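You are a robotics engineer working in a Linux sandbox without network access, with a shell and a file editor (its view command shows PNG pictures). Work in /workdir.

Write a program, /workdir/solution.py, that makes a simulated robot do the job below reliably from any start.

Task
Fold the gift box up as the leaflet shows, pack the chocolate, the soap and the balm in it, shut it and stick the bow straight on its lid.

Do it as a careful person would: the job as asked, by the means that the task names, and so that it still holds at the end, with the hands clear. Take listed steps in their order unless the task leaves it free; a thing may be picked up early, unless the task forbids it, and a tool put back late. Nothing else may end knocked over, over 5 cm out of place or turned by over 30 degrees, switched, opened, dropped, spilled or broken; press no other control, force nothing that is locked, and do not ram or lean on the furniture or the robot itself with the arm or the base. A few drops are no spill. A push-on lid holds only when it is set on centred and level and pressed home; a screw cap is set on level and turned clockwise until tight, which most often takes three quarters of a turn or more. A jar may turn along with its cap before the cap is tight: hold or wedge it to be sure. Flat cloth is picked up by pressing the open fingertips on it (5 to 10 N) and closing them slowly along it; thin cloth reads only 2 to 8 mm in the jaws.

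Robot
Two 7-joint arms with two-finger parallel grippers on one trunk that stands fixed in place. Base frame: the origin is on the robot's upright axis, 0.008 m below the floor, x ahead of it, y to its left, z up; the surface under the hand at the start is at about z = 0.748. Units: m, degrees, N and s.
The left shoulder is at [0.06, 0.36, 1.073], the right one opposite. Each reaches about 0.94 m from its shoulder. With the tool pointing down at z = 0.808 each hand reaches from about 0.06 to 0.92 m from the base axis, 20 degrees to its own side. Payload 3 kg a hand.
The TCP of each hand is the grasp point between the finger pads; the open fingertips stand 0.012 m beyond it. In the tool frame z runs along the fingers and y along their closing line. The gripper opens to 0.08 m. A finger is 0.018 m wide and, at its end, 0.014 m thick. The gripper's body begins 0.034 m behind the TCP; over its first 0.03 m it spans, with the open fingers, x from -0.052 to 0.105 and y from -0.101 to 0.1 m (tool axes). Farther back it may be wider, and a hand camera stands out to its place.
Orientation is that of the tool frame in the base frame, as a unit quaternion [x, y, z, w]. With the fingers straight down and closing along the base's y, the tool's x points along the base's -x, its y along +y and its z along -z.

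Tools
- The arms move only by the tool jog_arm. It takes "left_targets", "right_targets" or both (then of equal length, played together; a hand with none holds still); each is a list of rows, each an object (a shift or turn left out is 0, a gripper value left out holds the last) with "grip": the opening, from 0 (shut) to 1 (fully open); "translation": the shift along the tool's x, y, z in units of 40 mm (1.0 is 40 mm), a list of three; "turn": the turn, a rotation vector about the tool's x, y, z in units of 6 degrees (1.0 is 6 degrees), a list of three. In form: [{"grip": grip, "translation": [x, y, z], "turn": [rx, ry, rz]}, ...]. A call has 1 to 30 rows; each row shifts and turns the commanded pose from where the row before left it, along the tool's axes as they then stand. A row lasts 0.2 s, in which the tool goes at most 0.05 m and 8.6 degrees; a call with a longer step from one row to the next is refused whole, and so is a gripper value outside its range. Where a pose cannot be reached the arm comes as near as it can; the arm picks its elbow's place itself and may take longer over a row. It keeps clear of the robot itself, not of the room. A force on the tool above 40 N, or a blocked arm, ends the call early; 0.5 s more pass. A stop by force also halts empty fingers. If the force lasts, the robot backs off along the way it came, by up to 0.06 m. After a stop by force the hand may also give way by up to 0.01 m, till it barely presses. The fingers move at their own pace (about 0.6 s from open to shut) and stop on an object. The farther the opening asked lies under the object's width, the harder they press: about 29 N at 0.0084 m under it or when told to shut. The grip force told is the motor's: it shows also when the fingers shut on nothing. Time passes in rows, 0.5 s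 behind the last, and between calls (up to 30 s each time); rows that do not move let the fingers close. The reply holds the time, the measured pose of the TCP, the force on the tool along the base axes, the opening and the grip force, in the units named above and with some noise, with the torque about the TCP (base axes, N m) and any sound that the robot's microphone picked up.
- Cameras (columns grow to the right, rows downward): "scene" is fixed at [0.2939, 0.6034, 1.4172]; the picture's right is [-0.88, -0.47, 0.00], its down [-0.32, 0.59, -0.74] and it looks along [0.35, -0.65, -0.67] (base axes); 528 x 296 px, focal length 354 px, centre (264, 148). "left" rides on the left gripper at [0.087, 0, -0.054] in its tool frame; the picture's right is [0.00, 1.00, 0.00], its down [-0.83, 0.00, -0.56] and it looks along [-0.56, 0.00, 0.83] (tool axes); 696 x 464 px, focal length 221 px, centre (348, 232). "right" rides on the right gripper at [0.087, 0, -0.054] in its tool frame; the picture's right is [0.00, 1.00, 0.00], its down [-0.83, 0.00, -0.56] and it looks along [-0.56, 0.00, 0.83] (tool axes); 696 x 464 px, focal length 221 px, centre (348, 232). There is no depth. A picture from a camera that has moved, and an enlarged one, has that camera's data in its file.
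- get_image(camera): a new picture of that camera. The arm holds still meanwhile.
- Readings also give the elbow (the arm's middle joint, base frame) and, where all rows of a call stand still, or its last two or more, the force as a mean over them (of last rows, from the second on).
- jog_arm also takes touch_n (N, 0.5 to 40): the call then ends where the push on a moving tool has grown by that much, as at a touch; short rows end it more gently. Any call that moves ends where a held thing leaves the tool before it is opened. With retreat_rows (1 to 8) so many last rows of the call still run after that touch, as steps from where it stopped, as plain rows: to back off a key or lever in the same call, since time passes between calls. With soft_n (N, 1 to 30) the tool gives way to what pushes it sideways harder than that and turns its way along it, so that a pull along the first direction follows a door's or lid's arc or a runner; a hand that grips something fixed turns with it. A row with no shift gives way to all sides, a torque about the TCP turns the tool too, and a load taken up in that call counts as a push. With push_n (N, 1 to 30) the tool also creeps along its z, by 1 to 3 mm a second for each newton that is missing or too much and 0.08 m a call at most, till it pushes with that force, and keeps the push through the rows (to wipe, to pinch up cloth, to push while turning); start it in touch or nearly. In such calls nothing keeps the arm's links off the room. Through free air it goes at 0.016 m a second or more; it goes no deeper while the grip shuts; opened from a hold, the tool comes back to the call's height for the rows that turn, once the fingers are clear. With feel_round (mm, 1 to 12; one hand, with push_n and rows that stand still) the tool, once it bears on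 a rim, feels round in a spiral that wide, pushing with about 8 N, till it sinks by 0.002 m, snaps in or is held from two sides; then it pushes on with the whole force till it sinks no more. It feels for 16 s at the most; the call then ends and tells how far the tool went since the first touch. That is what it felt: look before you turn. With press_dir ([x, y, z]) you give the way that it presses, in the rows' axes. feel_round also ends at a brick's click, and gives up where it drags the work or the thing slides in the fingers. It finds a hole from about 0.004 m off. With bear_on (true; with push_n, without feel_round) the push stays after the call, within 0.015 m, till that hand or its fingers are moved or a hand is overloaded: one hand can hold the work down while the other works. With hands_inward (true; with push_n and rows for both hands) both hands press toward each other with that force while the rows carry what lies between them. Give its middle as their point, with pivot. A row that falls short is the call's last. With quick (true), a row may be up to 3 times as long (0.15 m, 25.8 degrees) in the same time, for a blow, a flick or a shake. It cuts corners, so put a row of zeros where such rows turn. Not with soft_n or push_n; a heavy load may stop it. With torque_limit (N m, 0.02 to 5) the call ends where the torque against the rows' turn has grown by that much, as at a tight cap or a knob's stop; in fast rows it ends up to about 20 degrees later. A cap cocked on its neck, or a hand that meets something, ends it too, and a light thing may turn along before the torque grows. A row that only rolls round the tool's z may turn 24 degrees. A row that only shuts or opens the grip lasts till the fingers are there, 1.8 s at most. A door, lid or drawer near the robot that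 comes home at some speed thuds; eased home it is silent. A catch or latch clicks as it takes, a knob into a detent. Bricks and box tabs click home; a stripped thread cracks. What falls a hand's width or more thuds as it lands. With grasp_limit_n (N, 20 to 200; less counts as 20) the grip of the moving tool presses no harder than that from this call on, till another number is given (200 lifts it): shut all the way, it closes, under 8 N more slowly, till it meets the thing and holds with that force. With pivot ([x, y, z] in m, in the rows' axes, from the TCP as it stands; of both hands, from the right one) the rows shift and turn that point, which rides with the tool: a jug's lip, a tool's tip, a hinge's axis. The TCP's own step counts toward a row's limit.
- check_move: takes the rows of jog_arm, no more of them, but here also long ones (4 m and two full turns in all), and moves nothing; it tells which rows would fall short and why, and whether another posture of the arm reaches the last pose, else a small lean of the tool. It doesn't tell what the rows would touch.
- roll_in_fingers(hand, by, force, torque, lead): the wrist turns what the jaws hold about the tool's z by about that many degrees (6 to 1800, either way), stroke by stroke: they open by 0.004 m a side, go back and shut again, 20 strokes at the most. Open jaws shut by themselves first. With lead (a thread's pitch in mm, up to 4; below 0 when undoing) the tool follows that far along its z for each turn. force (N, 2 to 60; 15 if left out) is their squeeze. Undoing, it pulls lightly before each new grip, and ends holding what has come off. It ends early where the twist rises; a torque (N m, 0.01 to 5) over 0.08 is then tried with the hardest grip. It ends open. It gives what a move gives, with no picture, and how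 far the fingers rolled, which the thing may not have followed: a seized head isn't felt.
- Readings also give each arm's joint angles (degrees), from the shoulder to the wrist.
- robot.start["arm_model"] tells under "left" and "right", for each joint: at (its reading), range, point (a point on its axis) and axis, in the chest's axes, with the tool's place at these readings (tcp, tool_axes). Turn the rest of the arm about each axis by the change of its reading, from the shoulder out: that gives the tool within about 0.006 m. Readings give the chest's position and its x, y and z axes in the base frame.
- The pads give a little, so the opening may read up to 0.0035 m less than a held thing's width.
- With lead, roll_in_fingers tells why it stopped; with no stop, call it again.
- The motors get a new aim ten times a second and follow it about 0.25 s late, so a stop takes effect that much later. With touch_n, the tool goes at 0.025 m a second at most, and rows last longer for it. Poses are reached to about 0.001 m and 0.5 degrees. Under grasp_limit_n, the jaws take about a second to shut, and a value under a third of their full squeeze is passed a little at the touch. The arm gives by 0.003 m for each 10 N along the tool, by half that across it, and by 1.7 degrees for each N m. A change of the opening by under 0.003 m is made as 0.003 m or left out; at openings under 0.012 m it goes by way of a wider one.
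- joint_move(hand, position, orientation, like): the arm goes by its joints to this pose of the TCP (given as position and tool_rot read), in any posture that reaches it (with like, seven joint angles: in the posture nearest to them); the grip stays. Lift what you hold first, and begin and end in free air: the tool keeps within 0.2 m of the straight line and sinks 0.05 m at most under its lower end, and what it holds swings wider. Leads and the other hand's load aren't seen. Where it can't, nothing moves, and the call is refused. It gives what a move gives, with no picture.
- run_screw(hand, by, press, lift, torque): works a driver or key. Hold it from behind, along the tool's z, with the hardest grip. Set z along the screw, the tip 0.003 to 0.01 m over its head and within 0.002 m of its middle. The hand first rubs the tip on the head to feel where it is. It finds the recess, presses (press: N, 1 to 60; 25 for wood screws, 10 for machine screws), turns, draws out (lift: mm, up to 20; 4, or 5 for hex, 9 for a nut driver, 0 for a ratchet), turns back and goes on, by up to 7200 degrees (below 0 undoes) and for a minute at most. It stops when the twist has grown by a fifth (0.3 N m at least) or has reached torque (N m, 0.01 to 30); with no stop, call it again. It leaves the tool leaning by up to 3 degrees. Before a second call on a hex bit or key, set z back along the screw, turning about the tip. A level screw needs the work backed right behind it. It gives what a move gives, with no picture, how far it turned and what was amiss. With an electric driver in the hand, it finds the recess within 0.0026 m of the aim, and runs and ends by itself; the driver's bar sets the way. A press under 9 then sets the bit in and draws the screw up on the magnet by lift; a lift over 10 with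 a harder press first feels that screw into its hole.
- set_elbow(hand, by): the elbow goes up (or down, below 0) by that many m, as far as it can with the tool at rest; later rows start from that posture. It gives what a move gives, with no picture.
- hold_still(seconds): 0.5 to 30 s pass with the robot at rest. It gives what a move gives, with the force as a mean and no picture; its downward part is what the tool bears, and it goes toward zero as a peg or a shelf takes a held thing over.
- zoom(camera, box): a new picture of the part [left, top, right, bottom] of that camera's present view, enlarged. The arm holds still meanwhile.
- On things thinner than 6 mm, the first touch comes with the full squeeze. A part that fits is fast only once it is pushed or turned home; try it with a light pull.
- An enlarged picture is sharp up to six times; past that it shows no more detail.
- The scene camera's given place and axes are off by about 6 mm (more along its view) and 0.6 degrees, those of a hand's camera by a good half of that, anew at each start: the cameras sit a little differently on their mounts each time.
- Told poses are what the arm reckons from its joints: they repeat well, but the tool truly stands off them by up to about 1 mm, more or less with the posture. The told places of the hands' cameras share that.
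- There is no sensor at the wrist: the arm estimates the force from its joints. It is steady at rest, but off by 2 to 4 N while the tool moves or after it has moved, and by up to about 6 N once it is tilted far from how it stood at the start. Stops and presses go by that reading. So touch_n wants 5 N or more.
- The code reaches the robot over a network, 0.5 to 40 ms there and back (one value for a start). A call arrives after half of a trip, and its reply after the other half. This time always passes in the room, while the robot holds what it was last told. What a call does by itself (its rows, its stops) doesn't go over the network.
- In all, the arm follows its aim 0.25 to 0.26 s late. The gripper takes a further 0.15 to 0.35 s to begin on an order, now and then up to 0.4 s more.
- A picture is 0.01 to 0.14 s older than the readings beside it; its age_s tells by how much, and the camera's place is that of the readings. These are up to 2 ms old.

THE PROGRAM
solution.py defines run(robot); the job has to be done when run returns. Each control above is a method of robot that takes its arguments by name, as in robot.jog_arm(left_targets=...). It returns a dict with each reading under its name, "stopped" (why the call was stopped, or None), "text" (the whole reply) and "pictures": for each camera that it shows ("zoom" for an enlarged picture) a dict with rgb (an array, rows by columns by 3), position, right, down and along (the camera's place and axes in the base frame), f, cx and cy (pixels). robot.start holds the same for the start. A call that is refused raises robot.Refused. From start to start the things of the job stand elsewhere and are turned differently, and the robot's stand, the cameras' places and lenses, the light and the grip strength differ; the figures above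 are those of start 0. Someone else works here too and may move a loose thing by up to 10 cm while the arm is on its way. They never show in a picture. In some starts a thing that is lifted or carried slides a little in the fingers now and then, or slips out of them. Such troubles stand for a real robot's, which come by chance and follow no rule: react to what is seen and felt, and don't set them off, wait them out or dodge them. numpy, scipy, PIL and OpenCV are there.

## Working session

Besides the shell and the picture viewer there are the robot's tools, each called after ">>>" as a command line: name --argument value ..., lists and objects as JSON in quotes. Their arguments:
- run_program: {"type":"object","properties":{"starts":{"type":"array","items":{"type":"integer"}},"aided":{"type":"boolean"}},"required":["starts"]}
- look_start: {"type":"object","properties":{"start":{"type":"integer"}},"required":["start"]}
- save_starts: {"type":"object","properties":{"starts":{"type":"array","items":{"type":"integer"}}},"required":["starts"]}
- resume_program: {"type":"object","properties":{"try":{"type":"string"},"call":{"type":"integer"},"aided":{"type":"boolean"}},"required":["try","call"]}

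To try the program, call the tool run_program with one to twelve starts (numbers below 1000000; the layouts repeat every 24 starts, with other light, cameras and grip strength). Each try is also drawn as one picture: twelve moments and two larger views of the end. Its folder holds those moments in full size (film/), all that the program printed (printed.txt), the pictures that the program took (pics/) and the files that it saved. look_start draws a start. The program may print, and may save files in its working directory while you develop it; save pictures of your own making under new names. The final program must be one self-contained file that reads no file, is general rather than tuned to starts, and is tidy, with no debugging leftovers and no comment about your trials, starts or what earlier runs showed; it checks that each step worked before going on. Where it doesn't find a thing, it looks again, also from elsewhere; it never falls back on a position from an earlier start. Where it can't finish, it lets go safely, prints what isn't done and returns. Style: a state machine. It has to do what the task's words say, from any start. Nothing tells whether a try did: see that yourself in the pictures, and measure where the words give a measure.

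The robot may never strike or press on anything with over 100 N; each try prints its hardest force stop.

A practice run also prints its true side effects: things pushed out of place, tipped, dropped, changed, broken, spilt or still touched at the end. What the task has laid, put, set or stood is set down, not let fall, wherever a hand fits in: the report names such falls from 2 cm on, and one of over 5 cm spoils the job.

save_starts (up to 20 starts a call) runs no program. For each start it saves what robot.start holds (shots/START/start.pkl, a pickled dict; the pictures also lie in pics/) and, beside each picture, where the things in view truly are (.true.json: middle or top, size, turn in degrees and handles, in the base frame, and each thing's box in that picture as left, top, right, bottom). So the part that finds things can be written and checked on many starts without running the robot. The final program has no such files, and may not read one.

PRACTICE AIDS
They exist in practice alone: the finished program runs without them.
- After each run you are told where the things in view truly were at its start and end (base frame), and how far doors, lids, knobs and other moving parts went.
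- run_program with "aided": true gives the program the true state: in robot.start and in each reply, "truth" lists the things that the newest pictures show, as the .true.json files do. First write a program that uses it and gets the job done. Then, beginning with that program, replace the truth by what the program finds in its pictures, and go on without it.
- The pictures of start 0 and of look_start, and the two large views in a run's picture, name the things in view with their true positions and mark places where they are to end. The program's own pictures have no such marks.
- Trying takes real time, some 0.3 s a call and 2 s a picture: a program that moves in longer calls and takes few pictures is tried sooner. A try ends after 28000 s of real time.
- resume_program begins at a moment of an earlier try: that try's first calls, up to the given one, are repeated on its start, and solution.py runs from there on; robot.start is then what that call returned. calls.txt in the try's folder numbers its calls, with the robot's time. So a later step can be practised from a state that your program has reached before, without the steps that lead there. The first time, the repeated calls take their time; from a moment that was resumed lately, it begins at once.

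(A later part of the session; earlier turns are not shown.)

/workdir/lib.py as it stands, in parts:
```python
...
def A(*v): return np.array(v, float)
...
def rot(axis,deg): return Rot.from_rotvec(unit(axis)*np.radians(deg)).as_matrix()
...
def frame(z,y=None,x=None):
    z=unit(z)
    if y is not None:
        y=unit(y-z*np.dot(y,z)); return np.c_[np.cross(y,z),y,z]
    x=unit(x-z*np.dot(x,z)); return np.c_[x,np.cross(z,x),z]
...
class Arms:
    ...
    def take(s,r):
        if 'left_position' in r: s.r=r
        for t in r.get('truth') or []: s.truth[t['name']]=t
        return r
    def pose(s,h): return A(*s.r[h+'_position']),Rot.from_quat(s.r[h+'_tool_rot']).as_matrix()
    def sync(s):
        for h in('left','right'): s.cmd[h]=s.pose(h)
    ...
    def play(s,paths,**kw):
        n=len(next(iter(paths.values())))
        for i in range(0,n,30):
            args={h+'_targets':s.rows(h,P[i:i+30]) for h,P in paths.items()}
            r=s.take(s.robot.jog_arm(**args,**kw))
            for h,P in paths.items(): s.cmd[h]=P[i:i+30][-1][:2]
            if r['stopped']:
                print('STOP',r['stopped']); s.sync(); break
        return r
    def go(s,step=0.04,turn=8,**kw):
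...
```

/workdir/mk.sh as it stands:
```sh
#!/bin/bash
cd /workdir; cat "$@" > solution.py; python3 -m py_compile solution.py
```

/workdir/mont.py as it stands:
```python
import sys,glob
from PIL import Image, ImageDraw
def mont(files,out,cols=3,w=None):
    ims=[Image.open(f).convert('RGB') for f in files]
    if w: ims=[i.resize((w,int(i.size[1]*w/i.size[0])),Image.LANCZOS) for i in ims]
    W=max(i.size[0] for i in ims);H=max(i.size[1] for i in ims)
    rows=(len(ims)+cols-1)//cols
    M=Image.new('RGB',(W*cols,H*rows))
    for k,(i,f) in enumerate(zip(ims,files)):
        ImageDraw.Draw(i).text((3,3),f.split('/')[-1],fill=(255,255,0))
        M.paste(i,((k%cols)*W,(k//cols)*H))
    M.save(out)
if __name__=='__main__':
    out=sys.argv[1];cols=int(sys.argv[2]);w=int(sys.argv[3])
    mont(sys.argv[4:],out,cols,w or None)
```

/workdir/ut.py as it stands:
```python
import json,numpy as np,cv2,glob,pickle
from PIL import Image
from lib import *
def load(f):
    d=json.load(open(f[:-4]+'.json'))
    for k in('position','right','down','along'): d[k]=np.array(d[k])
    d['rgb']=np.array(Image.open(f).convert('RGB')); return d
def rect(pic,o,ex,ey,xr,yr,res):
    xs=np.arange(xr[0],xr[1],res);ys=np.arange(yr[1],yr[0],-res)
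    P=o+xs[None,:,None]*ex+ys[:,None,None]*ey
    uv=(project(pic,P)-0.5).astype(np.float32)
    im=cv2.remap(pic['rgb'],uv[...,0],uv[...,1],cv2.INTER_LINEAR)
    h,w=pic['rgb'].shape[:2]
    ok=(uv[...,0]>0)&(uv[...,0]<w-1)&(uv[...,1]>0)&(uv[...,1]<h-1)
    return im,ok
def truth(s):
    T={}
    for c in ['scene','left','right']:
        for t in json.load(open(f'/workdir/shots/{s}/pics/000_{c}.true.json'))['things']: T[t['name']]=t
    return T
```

View /workdir/tmp/m.png

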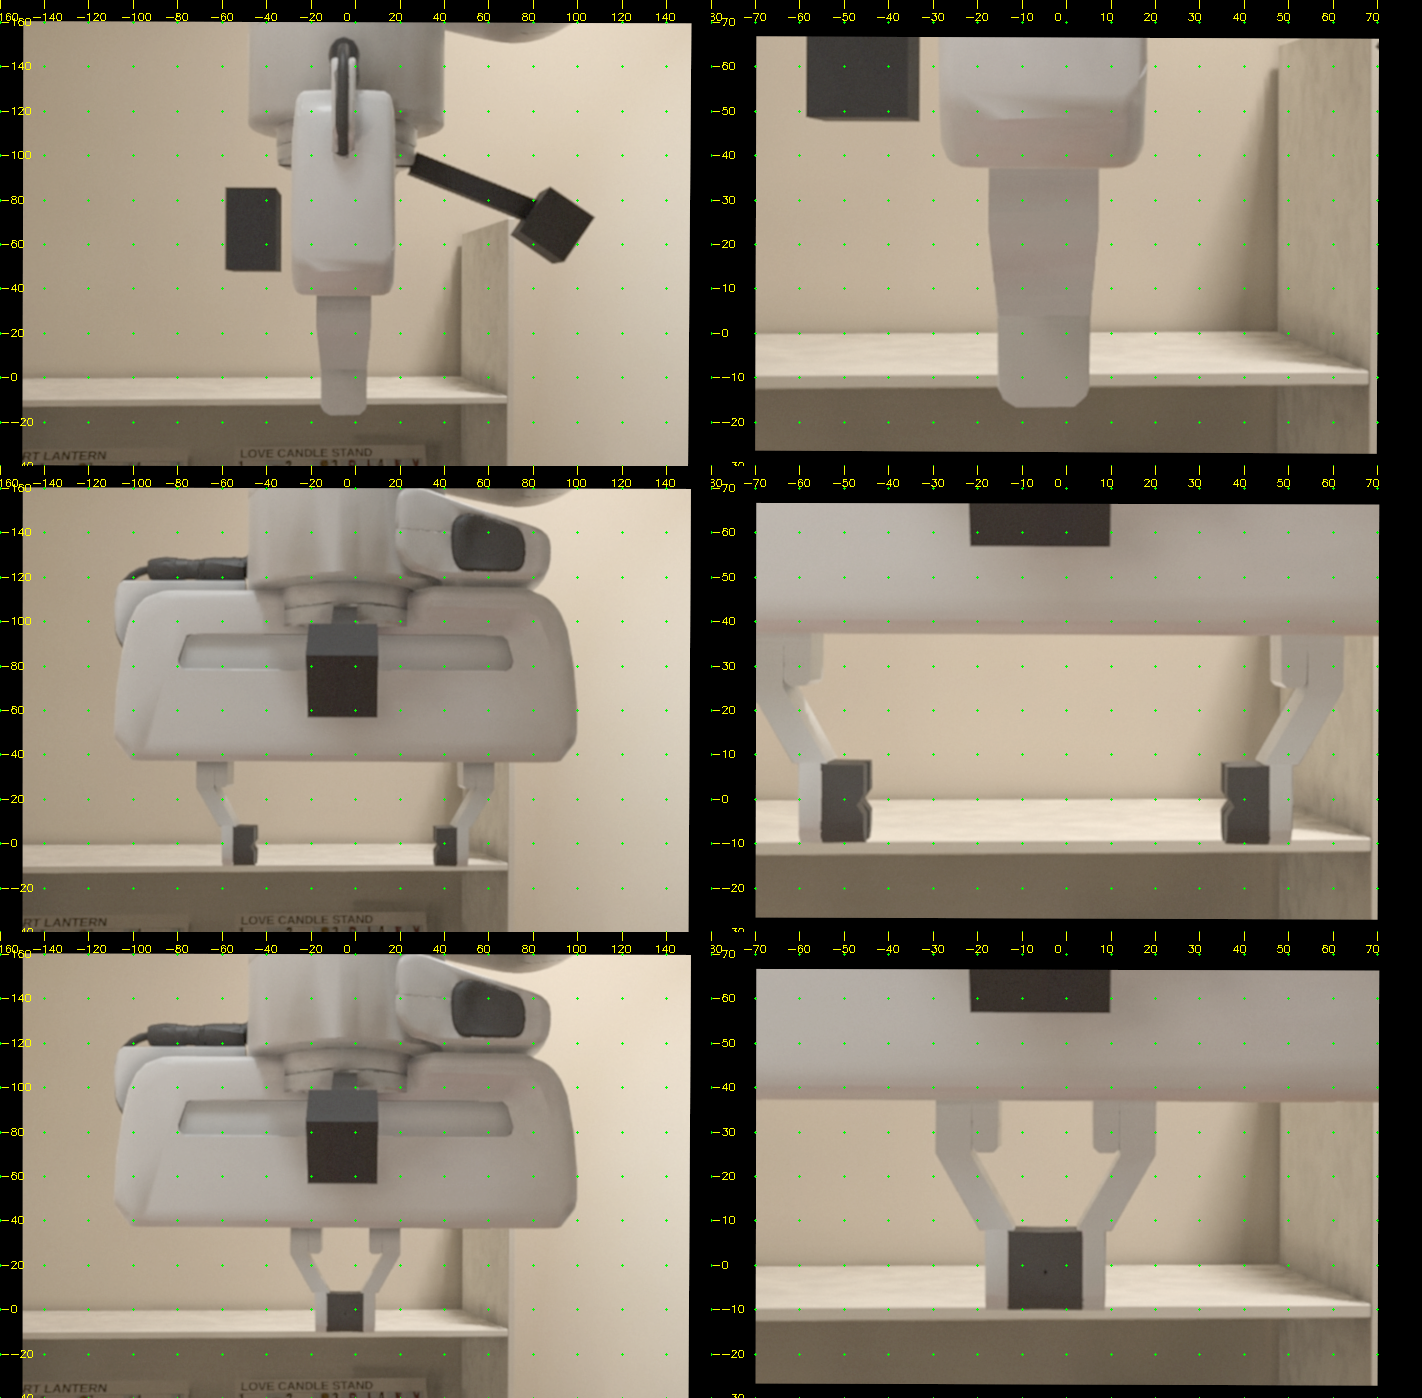

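```bash
cd /workdir
cat > exp.py <<'EOF'
LOG=open('log.txt','w')
def log(*a): print(*a,file=LOG,flush=True)
def short(n): return ''.join(w[0] for w in n.split()[2:]) if n!='gift box lid' else 'lid'
class Box:
    def __init__(s,t):
        s.o=A(*t['centre'])-A(0,0,0.001); s.R=rot(Z,t['yaw']); s.u,s.v=s.R[:,0],s.R[:,1]
    def P(s,u,v,z): return s.o+s.R@A(u,v,z)/1000
    def loc(s,p): return s.R.T@(A(*p)-s.o)*1000
def at(P,R,off,g=None): return (P-R@A(*off)/1000,R,g)
def state(a,tag,r=None,B=None):
    r=r or a.r
    T={t['name']:t for t in r.get('truth') or []}
    s=' '.join(f"{short(n)}={t['now']:.0f}" for n,t in T.items() if 'now' in t and abs(t['now'])>0.4)
    b=T.get('gift box')
    q=a.r
    extra=[l for l in r['text'].split('\n') if not l.startswith(('t:','left_','right_','chest','left joints','right joints','taken'))]
    pos=' '.join(f"{h[0]}{np.round(B.loc(q[h+'_position']),1).tolist() if B else ''}F{q[h+'_force']}" for h in('left','right'))
    log(tag,q['t'],s,'|',b and (b['centre'],b['yaw'],b['tilt']),pos,*extra)
EOF
cat > t1.py <<'EOF'
def run(robot):
    a=Arms(robot); B=Box(a.truth['gift box'])
    RR=rot(B.v,20)@frame(-Z,x=B.u)
    RL=frame(-Z,x=-B.v)
    a.go(left=at(B.P(-216,0,40),RL,(0,40,12),0.08),right=at(B.P(50,0,40),RR,(0,0,12),0.05))
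    a.go(left=at(B.P(-216,0,40),RL,(0,40,12),0.08),right=at(B.P(50,0,6),RR,(0,0,12),0.05))
    a.go(right=at(B.P(50,0,-6),RR,(0,0,12)),step=0.002,touch_n=8);state(a,'touch',B=B)
    a.take(robot.jog_arm(right_targets=[{}]*5,push_n=12,bear_on=True));a.sync();state(a,'bear',B=B)
    RL=frame(-Z,x=-B.u)
    off=(-9,0,12)
    a.go(left=at(B.P(-216,0,40),RL,off,0.0))
    a.go(left=at(B.P(-216,0,5),RL,off,0.0))
    a.go(left=at(B.P(-216,0,-6),RL,off),step=0.001,touch_n=5);state(a,'touch',B=B)
    state(a,'pic',a.take(robot.get_image(camera='left')),B)
    z0=B.loc(a.pose('left')[0])[2]-12
    for dz in (0,0.4,0.8,1.2,1.6):
        a.go(left=[at(B.P(-216,0,z0+dz),RL,off)]*3);state(a,f'up{dz}',B=B)
    z0+=1.0
    for u in (-212,-211,-210,-209,-208,-207):
        a.go(left=[at(B.P(u,0,z0),RL,off)]*3);state(a,f'in{u}',B=B)
    robot.zoom(camera='left',box=[228,240,468,400])
    for th in range(5,120,10):
        t=np.radians(th)
        a.go(left=at(B.P(-146-61*np.cos(t),0,z0+61*np.sin(t)),RL,off),step=0.004);state(a,f'arc{th}',B=B)
    state(a,'pic',a.take(robot.get_image(camera='left')),B)
    a.go(left=at(B.P(-230,0,70),RL,off),step=0.01);state(a,'back',B=B)
    for k in range(4):
        state(a,'wait',a.take(robot.hold_still(seconds=1+k*4)),B)
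    state(a,'pic',a.take(robot.get_image(camera='left')),B)
EOF
./mk.sh lib.py exp.py t1.py
```

```text
(no output)
```

>>> run_program --starts '[19]' --aided true

```text
start 19: the program ran to its end; ended at 70 s after 39 calls; force stops 0; side effects: gift box is still touched; picture: runs/006_start19/film.png
truly, at the start (base frame, m): gift box middle [0.6, 0.074, 0.739], turned -84.0 degrees; chocolate middle [0.636, -0.328, 0.754], turned -71.0 degrees; gift box inside top [0.604, 0.075, 0.74], turned -84.0 degrees; soap middle [0.594, -0.251, 0.755], turned -71.0 degrees; balm middle [0.684, -0.221, 0.754], turned -71.0 degrees; bow middle [0.779, -0.266, 0.757], turned -71.0 degrees; gift box front wall middle [0.515, 0.065, 0.739], turned to 0.0 degrees (shut 90.0, open 0.0); gift box left front ear middle [0.505, 0.173, 0.739], turned to -0.0 degrees (shut 90.0, open 0.0); gift box left outer wall middle [0.588, 0.19, 0.739], turned to -0.0 degrees (shut 90.0, open 0.0); gift box left wall top middle [0.584, 0.222, 0.739], turned to 0.0 degrees (shut 90.0, open 0.0); gift box back wall middle [0.686, 0.083, 0.739], turned to -0.0 degrees (shut 90.0, open 0.0); gift box right front ear middle [0.528, -0.042, 0.739], turned to -0.0 degrees (shut 90.0, open 0.0); gift box left inner wall middle [0.581, 0.254, 0.739], turned to 0.0 degrees (shut 90.0, open 0.0); gift box left back ear middle [0.673, 0.191, 0.739], turned to 0.0 degrees (shut 90.0, open 0.0); gift box right outer wall middle [0.612, -0.041, 0.739], turned to -0.0 degrees (shut 90.0, open 0.0); gift box right wall top middle [0.616, -0.073, 0.739], turned to 0.0 degrees (shut 90.0, open 0.0)
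truly, at the end (base frame, m): gift box middle [0.601, 0.076, 0.739], turned -84.0 degrees; chocolate middle [0.636, -0.328, 0.754], turned -71.0 degrees; gift box inside top [0.605, 0.076, 0.74], turned -84.0 degrees; soap middle [0.594, -0.251, 0.755], turned -71.0 degrees; balm middle [0.684, -0.221, 0.754], turned -71.0 degrees; bow middle [0.779, -0.266, 0.757], turned -71.0 degrees; gift box right outer wall middle [0.614, -0.04, 0.739], turned to 0.0 degrees (shut 90.0, open 0.0); gift box right wall top middle [0.617, -0.072, 0.739], turned to -0.0 degrees (shut 90.0, open 0.0); gift box left inner wall middle [0.582, 0.255, 0.74], turned to 1.0 degrees (shut 90.0, open 0.0); gift box right front ear middle [0.529, -0.041, 0.739], turned to 0.0 degrees (shut 90.0, open 0.0); gift box right back ear middle [0.697, -0.023, 0.739], turned to 0.0 degrees (shut 90.0, open 0.0); gift box front wall middle [0.516, 0.067, 0.739], turned to 0.0 degrees (shut 90.0, open 0.0); gift box back wall middle [0.687, 0.085, 0.739], turned to 0.0 degrees (shut 90.0, open 0.0); gift box left wall top middle [0.586, 0.223, 0.739], turned to 1.0 degrees (shut 90.0, open 0.0); gift box right inner wall middle [0.62, -0.103, 0.739], turned to -0.0 degrees (shut 90.0, open 0.0); gift box left outer wall middle [0.589, 0.191, 0.739], turned to -0.0 degrees (shut 90.0, open 0.0)
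truly, parts that move: gift box front wall turns from 90 (shut) to 0 (open) degrees: 0 at the start, 0 to 0 on the way, 0 at the end; gift box left front ear turns from 90 (shut) to 0 (open) degrees: -0 at the start, -0 to -0 on the way, 0 at the end; gift box left outer wall turns from 90 (shut) to 0 (open) degrees: -0 at the start, -0 to -0 on the way, -0 at the end; gift box left wall top turns from 90 (shut) to 0 (open) degrees: 0 at the start, 0 to 2.3 on the way, 1 at the end; gift box back wall turns from 90 (shut) to 0 (open) degrees: -0 at the start, -0 to -0 on the way, 0 at the end; gift box right front ear turns from 90 (shut) to 0 (open) degrees: -0 at the start, -0 to -0 on the way, 0 at the end; gift box left inner wall turns from 90 (shut) to 0 (open) degrees: 0 at the start, 0 to 2.4 on the way, 1 at the end; gift box left back ear turns from 90 (shut) to 0 (open) degrees: 0 at the start, 0 to 0 on the way, 0 at the end
STOP stopped in row 3 (right hand): the force on the tool changed by as much as was asked; the commanded pose now lies on the row's line, as far along as the tool got
STOP stopped in row 8 (left hand): the force on the tool changed by as much as was asked; the commanded pose now lies on the row's line, as far along as the tool got
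```

```bash
cd /workdir && cat > last.sh <<'EOF'
#!/bin/bash
ls -d /workdir/runs/*/ | tail -${1:-1}
EOF
chmod +x last.sh; cat $(./last.sh)log.txt
```

```text
touch 5.2  | ([0.601, 0.074, 0.739], -84.0, 0) l[-175.7, -0.3, 51.6]F[-1.6, 0.4, 1.8] r[54.3, 0.0, 16.8]F[-2.4, -0.7, 0.3] stopped in row 3 (right hand): the force on the tool changed by as much as was asked; the commanded pose now lies on the row's line, as far along as the tool got
bear 6.7  | ([0.601, 0.075, 0.739], -84.0, 0) l[-175.6, -0.5, 51.8]F[-1.6, 0.4, 1.8] r[53.5, 1.1, 16.6]F[-3.5, -4.8, 11.6]
touch 12.4  | ([0.601, 0.075, 0.739], -84.0, 0) l[-225.2, -0.5, 12.0]F[-2.0, -0.1, 1.7] r[53.3, 1.1, 16.6]F[-3.4, -4.3, 11.6] stopped in row 8 (left hand): the force on the tool changed by as much as was asked; the commanded pose now lies on the row's line, as far along as the tool got
pic 12.4  | ([0.601, 0.075, 0.739], -84.0, 0) l[-225.2, -0.5, 12.0]F[-2.0, -0.1, 1.7] r[53.3, 1.1, 16.6]F[-3.4, -4.3, 11.6]
up0 13.5  | ([0.601, 0.075, 0.739], -84.0, 0) l[-225.1, 0.6, 12.2]F[-1.7, -0.6, 0.9] r[53.3, 1.2, 16.6]F[-3.6, -4.5, 11.7]
up0.4 14.6  | ([0.601, 0.075, 0.739], -84.0, 0) l[-225.1, 0.6, 12.2]F[-1.6, -0.5, 0.9] r[53.3, 1.2, 16.6]F[-3.4, -4.5, 11.6]
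up0.8 15.7  | ([0.601, 0.075, 0.739], -84.0, 0) l[-225.2, 0.6, 12.2]F[-1.7, -0.5, 0.9] r[53.3, 1.2, 16.6]F[-3.4, -4.3, 11.4]
up1.2 16.8  | ([0.601, 0.075, 0.739], -84.0, 0) l[-225.1, 0.5, 12.4]F[-1.6, -0.6, 0.9] r[53.3, 1.2, 16.6]F[-3.4, -4.3, 11.6]
up1.6 17.9  | ([0.601, 0.075, 0.739], -84.0, 0) l[-225.1, 0.4, 13.4]F[-1.3, -0.7, 0.6] r[53.3, 1.2, 16.6]F[-3.5, -4.3, 11.6]
in-212 19.0  | ([0.601, 0.075, 0.739], -84.0, 0) l[-220.9, 1.0, 12.9]F[0.3, -0.1, 1.1] r[53.3, 1.2, 16.6]F[-3.3, -4.5, 11.6]
in-211 20.1  | ([0.601, 0.075, 0.739], -84.0, 0) l[-220.2, 0.1, 12.9]F[-0.9, -1.1, 0.3] r[53.3, 1.2, 16.6]F[-3.2, -4.2, 11.7]
in-210 21.2  | ([0.601, 0.075, 0.739], -84.0, 0) l[-219.5, 0.7, 13.3]F[-1.4, -0.7, 0.5] r[53.3, 1.2, 16.6]F[-3.5, -4.3, 11.4]
in-209 22.3  | ([0.601, 0.075, 0.739], -84.0, 0) l[-218.4, 0.7, 13.1]F[-1.8, 2.6, 1.0] r[53.2, 1.2, 16.6]F[-3.3, -4.4, 11.4]
in-208 23.4  | ([0.601, 0.075, 0.739], -84.0, 0) l[-218.4, 0.5, 12.4]F[-2.2, 4.1, 1.5] r[53.2, 1.2, 16.6]F[-3.4, -4.3, 11.4]
in-207 24.5  | ([0.601, 0.075, 0.739], -84.0, 0) l[-218.3, 0.5, 12.4]F[-2.5, 6.9, 1.5] r[53.2, 1.2, 16.6]F[-3.3, -4.4, 11.6]
arc5 25.4 liw=2 lwt=2 | ([0.601, 0.075, 0.739], -84.0, 0) l[-218.2, 0.7, 18.5]F[-2.4, 7.4, 0.8] r[53.3, 1.2, 16.6]F[-2.9, -4.3, 10.9]
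arc15 26.5 liw=1 lwt=1 | ([0.601, 0.075, 0.739], -84.0, 0) l[-213.3, 0.6, 28.7]F[-2.8, 1.0, 1.4] r[53.3, 1.2, 16.6]F[-3.1, -4.0, 11.5]
arc25 27.6 liw=1 lwt=1 | ([0.601, 0.075, 0.739], -84.0, 0) l[-210.4, 0.3, 38.7]F[-2.1, -0.6, 1.1] r[53.3, 1.2, 16.6]F[-3.0, -4.1, 11.4]
arc35 28.8 liw=1 lwt=1 | ([0.601, 0.075, 0.739], -84.0, 0) l[-204.7, -0.1, 48.0]F[-2.9, -0.2, 0.3] r[53.3, 1.2, 16.6]F[-2.7, -3.9, 10.8]
arc45 29.9 liw=1 lwt=1 | ([0.601, 0.075, 0.739], -84.0, 0) l[-197.6, 0.4, 56.3]F[-2.5, -0.2, 1.4] r[53.2, 1.2, 16.6]F[-3.3, -4.3, 11.5]
arc55 30.9 liw=1 lwt=1 | ([0.601, 0.075, 0.739], -84.0, 0) l[-190.2, 0.6, 63.0]F[-0.8, -1.6, 1.5] r[53.2, 1.2, 16.6]F[-2.9, -4.0, 11.1]
arc65 32.0 liw=1 lwt=1 | ([0.601, 0.075, 0.739], -84.0, 0) l[-181.3, 0.6, 68.8]F[-1.8, -0.5, 2.1] r[53.2, 1.2, 16.6]F[-3.0, -3.9, 11.5]
arc75 33.2 liw=1 lwt=1 | ([0.601, 0.076, 0.739], -84.0, 0) l[-171.0, 0.8, 72.1]F[-1.3, 0.1, 0.6] r[53.2, 1.2, 16.6]F[-2.9, -3.9, 11.3]
arc85 34.3 lwt=1 liw=1 | ([0.601, 0.076, 0.739], -84.0, 0) l[-160.4, 0.5, 74.4]F[-3.5, -0.3, 1.0] r[53.2, 1.2, 16.6]F[-3.3, -4.1, 11.4]
arc95 35.4 lwt=1 liw=1 | ([0.601, 0.076, 0.739], -84.0, 0) l[-149.9, -0.4, 74.0]F[-1.0, 0.1, 0.0] r[53.2, 1.2, 16.6]F[-3.1, -3.9, 11.3]
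arc105 36.5 lwt=1 liw=1 | ([0.601, 0.076, 0.739], -84.0, 0) l[-139.4, 0.3, 72.0]F[-2.1, -0.2, 0.7] r[53.2, 1.2, 16.6]F[-3.2, -3.7, 11.5]
arc115 37.6 lwt=1 liw=1 | ([0.601, 0.076, 0.739], -84.0, 0) l[-129.5, 0.8, 68.8]F[-1.4, -0.1, 1.5] r[53.2, 1.2, 16.6]F[-3.2, -3.6, 11.5]
pic 37.6 lwt=1 liw=1 | ([0.601, 0.076, 0.739], -84.0, 0) l[-129.5, 0.8, 68.8]F[-1.4, -0.1, 1.5] r[53.2, 1.2, 16.6]F[-3.2, -3.6, 11.5]
back 40.5 liw=1 lwt=1 | ([0.601, 0.076, 0.739], -84.0, 0) l[-239.0, 0.1, 81.7]F[1.0, -1.5, 1.5] r[53.1, 1.4, 16.6]F[-3.1, -4.2, 11.6]
wait 42.0 liw=1 lwt=1 | ([0.601, 0.076, 0.739], -84.0, 0) l[-238.8, 0.1, 81.4]F[1.0, -1.3, 1.5] r[53.1, 1.4, 16.6]F[-2.8, -3.9, 11.4]
wait 47.5 liw=1 lwt=1 | ([0.601, 0.076, 0.739], -84.0, 0) l[-238.8, 0.1, 81.4]F[1.0, -1.4, 1.6] r[53.1, 1.4, 16.6]F[-3.1, -3.6, 11.4]
wait 57.0 liw=1 lwt=1 | ([0.601, 0.076, 0.739], -84.0, 0) l[-238.8, 0.1, 81.4]F[0.9, -1.3, 1.6] r[53.0, 1.4, 16.6]F[-2.8, -3.6, 11.2]
wait 70.5 liw=1 lwt=1 | ([0.601, 0.076, 0.739], -84.0, 0) l[-238.8, 0.1, 81.4]F[0.9, -1.2, 1.5] r[52.9, 1.2, 16.6]F[-2.9, -3.1, 11.2]
pic 70.5 liw=1 lwt=1 | ([0.601, 0.076, 0.739], -84.0, 0) l[-238.8, 0.1, 81.4]F[0.9, -1.2, 1.5] r[52.9, 1.2, 16.6]F[-2.9, -3.1, 11.2]
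```

```bash
cd /workdir && d=$(./last.sh); python3 mont.py tmp/m.png 2 0 $(ls $d/pics/*.png | tail -4 | head -2); python3 -c "
from PIL import Image;print(Image.open('$d/film.png').size, Image.open('$d/film/00_0s.png').size)"; ls $d/film
```

```text
(1280, 1000) (640, 400)
00_0s.png
01_5s.png
02_10s.png
03_16s.png
04_21s.png
05_27s.png
06_32s.png
07_38s.png
08_47s.png
09_57s.png
10_70s.png
11_70s.png
```

View /workdir/tmp/m.png

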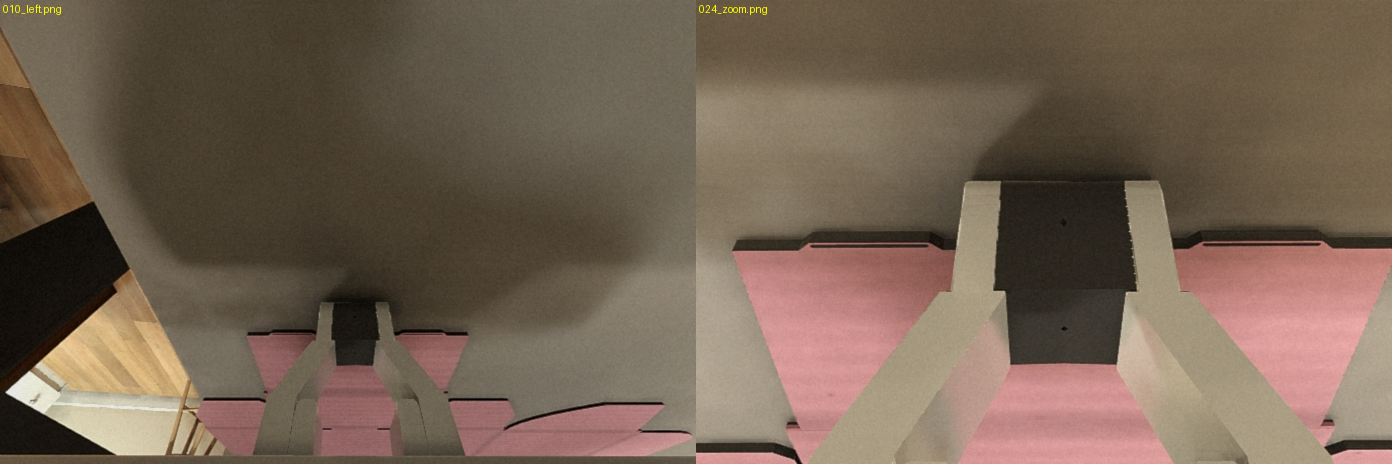

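View /workdir/runs/006_start19/film.png

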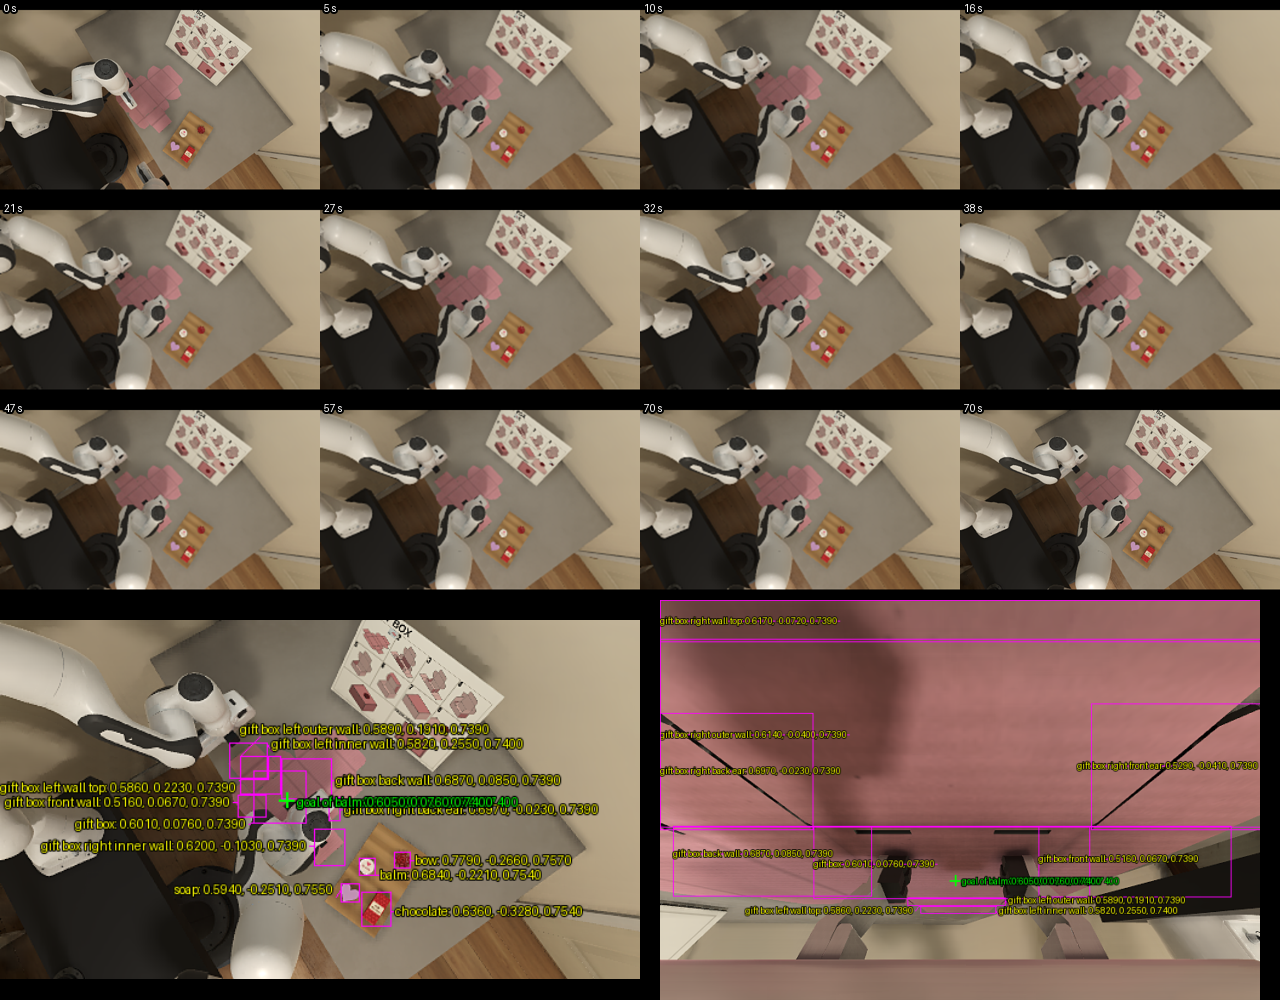

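```bash
cd /workdir && sed -i "s/print('STOP',r\['stopped'\]); //" lib.py && python3 - <<'EOF'
s=open('/workdir/exp.py').read()
s=s[:s.index('def state')]+'''def state(a,tag,r=None,B=None,hands='lr'):
    r=r or a.r
    T={t['name']:t for t in r.get('truth') or []}
    s=' '.join(f"{short(n)}={t['now']:.0f}" for n,t in sorted(T.items()) if 'now' in t and abs(t['now'])>0.4)
    b=T.get('gift box')
    q=a.r
    extra=[l[:110] for l in r['text'].split('\\n') if not l.startswith(('t:','left_','right_','chest','left joints','right joints','taken'))]
    extra=['TOUCH' if 'as much as was asked' in l else l for l in extra]
    f=lambda v,d=0:','.join(f'{x:.{d}f}' for x in v)
    pos=' '.join(f"{h[0]}[{f(B.loc(q[h+'_position']),1) if B else ''}]F[{f(B.R.T@A(*q[h+'_force']))}]" for h in('left','right') if h[0] in hands)
    log(tag,q['t'],s,'|',b and f"{f(B.loc(b['centre']))} y{b['yaw']:.0f} t{b['tilt']}",pos,*extra)
'''
open('/workdir/exp.py','w').write(s)
EOF
cat > t1.py <<'EOF'
def run(robot):
    a=Arms(robot); B=Box(a.truth['gift box'])
    st=lambda tag,r=None:state(a,tag,r,B,'l')
    RR=rot(B.v,20)@frame(-Z,x=B.u)
    RL=rot(B.v,-2)@frame(-Z,x=-B.v)
    off=(0,40,12)
    a.go(left=at(B.P(-216,0,40),RL,off,0.08),right=at(B.P(60,0,40),RR,(0,0,12),0.05))
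    a.go(left=at(B.P(-216,0,6),RL,off,0.08),right=at(B.P(60,0,8),RR,(0,0,12),0.05))
    a.take(robot.jog_arm(right_targets=[{}]*5,push_n=15,bear_on=True));a.sync();st('bear')
    a.go(left=at(B.P(-216,0,-6),RL,off),step=0.001,touch_n=5);st('touch')
    z0=B.loc(a.pose('left')[0]+RL@A(*off)/1000)[2]; log(z0)
    def arc(th,r=61):
        t=np.radians(th); return at(B.P(-146-r*np.cos(t),0,z0+r*np.sin(t)),rot(B.v,-th/3)@RL,off)
    for top in (10,25,45):
        a.go(left=at(B.P(-216,0,z0),RL,off),step=0.01)
        a.go(left=arc(0),step=0.003);st('in')
        a.go(left=[arc(t) for t in range(5,top+1,5)]);st(f'arc{top}')
        a.go(left=arc(top,80));st('off')
    RL2=rot(B.v,-40)@frame(-Z,x=B.u)
    for top in (90,120,150):
        def arc2(th,r=45):
            t=np.radians(th); return at(B.P(-148-r*np.cos(t)-10*np.sin(t),0,max(12,3+r*np.sin(t)-10*np.cos(t))),RL2,(0,0,3),0)
        a.go(left=at(B.P(-240,0,70),RL2,(0,0,3),0))
        a.go(left=at(B.P(-230,0,14),RL2,(0,0,3),0))
        a.go(left=[arc2(t) for t in range(30,top+1,10)],step=0.01);st(f'arc{top}')
        a.go(left=arc2(top,90));st('off')
        for k in range(2):
            st('wait',a.take(robot.hold_still(seconds=3+k*10)))
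    st('pic',a.take(robot.get_image(camera='scene')))
EOF
./mk.sh lib.py exp.py t1.py
```

```text
(no output)
```

>>> run_program --starts '[19]' --aided true

```text
start 19: the program ran to its end; ended at 93 s after 35 calls; force stops 1, the hardest at 40 N; side effects: gift box is still touched; picture: runs/007_start19/film.png
truly, at the start (base frame, m): gift box middle [0.6, 0.074, 0.739], turned -84.0 degrees; chocolate middle [0.636, -0.328, 0.754], turned -71.0 degrees; gift box inside top [0.604, 0.075, 0.74], turned -84.0 degrees; soap middle [0.594, -0.251, 0.755], turned -71.0 degrees; balm middle [0.684, -0.221, 0.754], turned -71.0 degrees; bow middle [0.779, -0.266, 0.757], turned -71.0 degrees; gift box front wall middle [0.515, 0.065, 0.739], turned to 0.0 degrees (shut 90.0, open 0.0); gift box left front ear middle [0.505, 0.173, 0.739], turned to -0.0 degrees (shut 90.0, open 0.0); gift box left outer wall middle [0.588, 0.19, 0.739], turned to -0.0 degrees (shut 90.0, open 0.0); gift box left wall top middle [0.584, 0.222, 0.739], turned to 0.0 degrees (shut 90.0, open 0.0); gift box back wall middle [0.686, 0.083, 0.739], turned to -0.0 degrees (shut 90.0, open 0.0); gift box right front ear middle [0.528, -0.042, 0.739], turned to -0.0 degrees (shut 90.0, open 0.0); gift box left inner wall middle [0.581, 0.254, 0.739], turned to 0.0 degrees (shut 90.0, open 0.0); gift box left back ear middle [0.673, 0.191, 0.739], turned to 0.0 degrees (shut 90.0, open 0.0); gift box right outer wall middle [0.612, -0.041, 0.739], turned to -0.0 degrees (shut 90.0, open 0.0); gift box right wall top middle [0.616, -0.073, 0.739], turned to 0.0 degrees (shut 90.0, open 0.0)
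truly, at the end (base frame, m): gift box middle [0.601, 0.078, 0.739], turned -85.0 degrees; chocolate middle [0.636, -0.328, 0.754], turned -71.0 degrees; gift box inside top [0.605, 0.079, 0.74], turned -85.0 degrees; soap middle [0.594, -0.251, 0.755], turned -71.0 degrees; balm middle [0.684, -0.221, 0.754], turned -71.0 degrees; bow middle [0.779, -0.266, 0.757], turned -71.0 degrees; gift box right outer wall middle [0.612, -0.037, 0.739], turned to 0.0 degrees (shut 90.0, open 0.0); gift box left outer wall middle [0.591, 0.194, 0.739], turned to -0.0 degrees (shut 90.0, open 0.0); gift box right wall top middle [0.615, -0.069, 0.739], turned to 0.0 degrees (shut 90.0, open 0.0); gift box left wall top middle [0.588, 0.226, 0.739], turned to 1.7 degrees (shut 90.0, open 0.0); gift box right back ear middle [0.695, -0.021, 0.739], turned to 0.0 degrees (shut 90.0, open 0.0); gift box right front ear middle [0.527, -0.037, 0.739], turned to 0.0 degrees (shut 90.0, open 0.0); gift box left front ear middle [0.507, 0.178, 0.739], turned to 0.0 degrees (shut 90.0, open 0.0); gift box left back ear middle [0.676, 0.194, 0.739], turned to 0.0 degrees (shut 90.0, open 0.0); gift box back wall middle [0.687, 0.086, 0.739], turned to -0.0 degrees (shut 90.0, open 0.0); gift box front wall middle [0.516, 0.071, 0.739], turned to 0.1 degrees (shut 90.0, open 0.0)
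truly, parts that move: gift box front wall turns from 90 (shut) to 0 (open) degrees: 0 at the start, 0 to 0.1 on the way, 0.1 at the end; gift box left front ear turns from 90 (shut) to 0 (open) degrees: -0 at the start, -0 to -0 on the way, 0 at the end; gift box left outer wall turns from 90 (shut) to 0 (open) degrees: -0 at the start, -0 to 11.5 on the way, -0 at the end; gift box left wall top turns from 90 (shut) to 0 (open) degrees: 0 at the start, 0 to 16 on the way, 1.7 at the end; gift box back wall turns from 90 (shut) to 0 (open) degrees: -0 at the start, -0 to -0 on the way, -0 at the end; gift box right front ear turns from 90 (shut) to 0 (open) degrees: -0 at the start, -0 to -0 on the way, 0 at the end; gift box left inner wall turns from 90 (shut) to 0 (open) degrees: 0 at the start, 0 to 15.6 on the way, 1 at the end; gift box left back ear turns from 90 (shut) to 0 (open) degrees: 0 at the start, 0 to 0 on the way, 0 at the end
```

```bash
cd /workdir && cat $(./last.sh)log.txt
```

```text
bear 5.3  | -2,1,1 y-84 t0 l[-176.5,-0.7,20.1]F[-1,-2,1]
touch 7.8  | -2,1,1 y-84 t0 l[-176.2,-0.2,13.7]F[-0,-1,0] TOUCH
0.31133020767082353
in 9.7  | -2,1,1 y-84 t0 l[-170.2,0.3,13.5]F[-5,-1,1]
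arc10 10.6 liw=6 lwt=5 | -2,1,1 y-84 t0 l[-169.9,0.5,26.9]F[-5,-0,2]
off 11.4 liw=1 low=0 lwt=1 | -2,1,1 y-84 t0 l[-185.6,0.1,30.1]F[-1,-1,-0]
in 14.2 liw=1 lwt=1 | -2,1,1 y-84 t0 l[-170.2,-0.1,13.5]F[-6,-1,4]
arc25 15.7 liw=14 lwt=14 | -2,1,1 y-84 t0 l[-165.8,0.2,44.7]F[-3,0,1]
off 16.5  | -2,1,1 y-84 t0 l[-181.1,-0.3,52.3]F[-1,-1,1]
in 18.9  | -2,1,1 y-84 t0 l[-170.3,0.4,13.2]F[-7,-0,4]
arc45 21.2 liw=16 low=12 lwt=16 | -2,2,1 y-84 t0 l[-154.8,0.4,66.0]F[-2,-0,2]
off 21.9 liw=3 lwt=3 | -2,2,1 y-84 t0 l[-167.1,0.2,78.7]F[-0,-0,1]
arc90 29.0 liw=2 lwt=2 | 3,4,1 y-84 t0 l[-159.8,-0.1,50.7]F[0,-1,-2]
off 29.9 liw=2 lwt=2 | 3,4,1 y-84 t0 l[-159.8,0.1,95.2]F[0,-1,-0]
wait 33.4 liw=2 lwt=2 | 3,4,1 y-84 t0 l[-159.7,0.4,95.3]F[-0,-1,-1]
wait 46.9 liw=2 lwt=2 | 3,4,1 y-84 t0 l[-159.7,0.4,95.3]F[-0,-1,-1]
arc120 52.1 liw=2 lwt=2 | 3,4,1 y-84 t0 l[-135.7,0.2,48.9]F[-1,-0,1]
off 53.0 liw=2 lwt=2 | 3,4,1 y-84 t0 l[-113.6,-0.0,87.5]F[-1,-0,-2]
wait 56.5 liw=2 lwt=2 | 3,4,1 y-84 t0 l[-113.6,0.2,87.6]F[-1,-0,-2]
wait 70.0 liw=2 lwt=2 | 3,4,1 y-84 t0 l[-113.6,0.2,87.6]F[-1,-0,-2]
arc150 75.2 liw=1 lwt=1 | -4,1,1 y-85 t0 l[-204.4,0.9,18.5]F[-0,-2,-1] stops so far: 1, the hardest at 40 N stopped in row 5 (right hand): the force on the tool passed its limit at 40 N (the readings are from after the
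off 76.5 lwt=2 | -4,1,1 y-85 t0 l[-78.1,0.3,57.8]F[0,-0,-1] stops so far: 1, the hardest at 40 N
wait 80.0 lwt=2 | -4,1,1 y-85 t0 l[-78.1,-0.0,57.8]F[0,-0,-0] stops so far: 1, the hardest at 40 N
wait 93.5 lwt=2 | -4,1,1 y-85 t0 l[-78.1,-0.0,57.8]F[0,-0,-0] stops so far: 1, the hardest at 40 N
pic 93.5 lwt=2 | -4,1,1 y-85 t0 l[-78.1,-0.0,57.8]F[0,-0,-0]
```

```bash
cd /workdir && cat > t1.py <<'EOF'
def run(robot):
    a=Arms(robot); B=Box(a.truth['gift box'])
    st=lambda tag,r=None:state(a,tag,r,B,'l')
    RR=rot(B.v,10)@frame(-Z,x=B.u)
    RL=rot(B.u,2)@frame(-Z,x=-B.u)
    off=(0,-40,12)
    log(B.R.T@RL)
    a.go(left=at(B.P(-40,-123,40),RL,off,0.08),right=at(B.P(170,0,40),RR,(0,0,12),0.06))
    a.go(left=at(B.P(-40,-123,6),RL,off,0.08),right=at(B.P(170,0,8),RR,(0,0,12),0.06))
    a.take(robot.jog_arm(right_targets=[{}]*5,push_n=15,bear_on=True));a.sync();st('bear')
    a.go(left=at(B.P(-40,-123,-6),RL,off),step=0.001,touch_n=5);st('touch')
    z0=B.loc(a.pose('left')[0]+RL@A(*off)/1000)[2]; log(z0)
    def arc(th,r=58):
        t=np.radians(th); return at(B.P(-40,-56-r*np.cos(t),z0+r*np.sin(t)),rot(B.u,th/4)@RL,off)
    a.go(left=arc(0),step=0.003);st('in')
    a.go(left=[arc(t) for t in range(5,46,5)]);st('arc45')
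    def arc2(th,r=50):
        t=np.radians(th); return at(B.P(-40,-56-r*np.cos(t),1+r*np.sin(t)),RL,off)
    a.go(left=[arc2(55,55),arc2(65,54),arc2(75,52)]);st('arc')
    prev=75
    for top in (90,120,150,170):
        a.go(left=[arc2(t) for t in range(prev,top+1,5)]);st(f'arc{top}')
        a.go(left=[arc2(t) for t in range(top,top-56,-5)]);st('off');prev=top-55
        for k in range(3):
            st('wait',a.take(robot.hold_still(seconds=2+k*10)))
    a.go(left=[arc2(t) for t in range(prev,top+1,5)]);st(f'arc{top}')
    st('wait',a.take(robot.hold_still(seconds=20)))
    a.go(left=[arc2(t) for t in range(top,60,-5)]);st('off')
    for k in range(4):
        st('wait',a.take(robot.hold_still(seconds=2+k*9)))
    st('pic',a.take(robot.get_image(camera='left')))
EOF
./mk.sh lib.py exp.py t1.py
```

```text
(no output)
```

>>> run_program --starts '[19]' --aided true

```text
start 19: the program ran to its end; ended at 280 s after 35 calls; force stops 0; side effects: gift box right inner is still touched; picture: runs/008_start19/film.png
truly, at the start (base frame, m): gift box middle [0.6, 0.074, 0.739], turned -84.0 degrees; chocolate middle [0.636, -0.328, 0.754], turned -71.0 degrees; gift box inside top [0.604, 0.075, 0.74], turned -84.0 degrees; soap middle [0.594, -0.251, 0.755], turned -71.0 degrees; balm middle [0.684, -0.221, 0.754], turned -71.0 degrees; bow middle [0.779, -0.266, 0.757], turned -71.0 degrees; gift box front wall middle [0.515, 0.065, 0.739], turned to 0.0 degrees (shut 90.0, open 0.0); gift box left front ear middle [0.505, 0.173, 0.739], turned to -0.0 degrees (shut 90.0, open 0.0); gift box left outer wall middle [0.588, 0.19, 0.739], turned to -0.0 degrees (shut 90.0, open 0.0); gift box left wall top middle [0.584, 0.222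, 0.739], turned to 0.0 degrees (shut 90.0, open 0.0); gift box back wall middle [0.686, 0.083, 0.739], turned to -0.0 degrees (shut 90.0, open 0.0); gift box right front ear middle [0.528, -0.042, 0.739], turned to -0.0 degrees (shut 90.0, open 0.0); gift box left inner wall middle [0.581, 0.254, 0.739], turned to 0.0 degrees (shut 90.0, open 0.0); gift box left back ear middle [0.673, 0.191, 0.739], turned to 0.0 degrees (shut 90.0, open 0.0); gift box right outer wall middle [0.612, -0.041, 0.739], turned to -0.0 degrees (shut 90.0, open 0.0); gift box right wall top middle [0.616, -0.073, 0.739], turned to 0.0 degrees (shut 90.0, open 0.0)
truly, at the end (base frame, m): gift box middle [0.601, 0.075, 0.739], turned -84.0 degrees; chocolate middle [0.636, -0.328, 0.754], turned -71.0 degrees; gift box inside top [0.605, 0.075, 0.74], turned -84.0 degrees; soap middle [0.594, -0.251, 0.755], turned -71.0 degrees; balm middle [0.684, -0.221, 0.754], turned -71.0 degrees; bow middle [0.779, -0.266, 0.757], turned -71.0 degrees; gift box right inner wall middle [0.62, -0.104, 0.739], turned to 0.2 degrees (shut 90.0, open 0.0); gift box right wall top middle [0.617, -0.073, 0.739], turned to -0.2 degrees (shut 90.0, open 0.0); gift box right outer wall middle [0.613, -0.04, 0.739], turned to -0.0 degrees (shut 90.0, open 0.0); gift box front wall middle [0.516, 0.066, 0.739], turned to 0.0 degrees (shut 90.0, open 0.0); gift box left front ear middle [0.506, 0.174, 0.739], turned to -0.0 degrees (shut 90.0, open 0.0); gift box left outer wall middle [0.589, 0.19, 0.739], turned to -0.0 degrees (shut 90.0, open 0.0); gift box right front ear middle [0.529, -0.041, 0.739], turned to -0.0 degrees (shut 90.0, open 0.0); gift box right back ear middle [0.696, -0.024, 0.739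], turned to -0.0 degrees (shut 90.0, open 0.0); gift box back wall middle [0.687, 0.084, 0.739], turned to -0.0 degrees (shut 90.0, open 0.0); gift box left back ear middle [0.674, 0.191, 0.739], turned to -0.0 degrees (shut 90.0, open 0.0)
truly, parts that move: gift box front wall turns from 90 (shut) to 0 (open) degrees: 0 at the start, 0 to 0 on the way, 0 at the end; gift box left front ear turns from 90 (shut) to 0 (open) degrees: -0 at the start, -0 to -0 on the way, -0 at the end; gift box left outer wall turns from 90 (shut) to 0 (open) degrees: -0 at the start, -0 to -0 on the way, -0 at the end; gift box left wall top turns from 90 (shut) to 0 (open) degrees: 0 at the start, 0 to 0 on the way, -0 at the end; gift box back wall turns from 90 (shut) to 0 (open) degrees: -0 at the start, -0 to -0 on the way, -0 at the end; gift box right front ear turns from 90 (shut) to 0 (open) degrees: -0 at the start, -0 to -0 on the way, -0 at the end; gift box left inner wall turns from 90 (shut) to 0 (open) degrees: 0 at the start, 0 to 0 on the way, -0 at the end; gift box left back ear turns from 90 (shut) to 0 (open) degrees: 0 at the start, 0 to 0 on the way, -0 at the end
```

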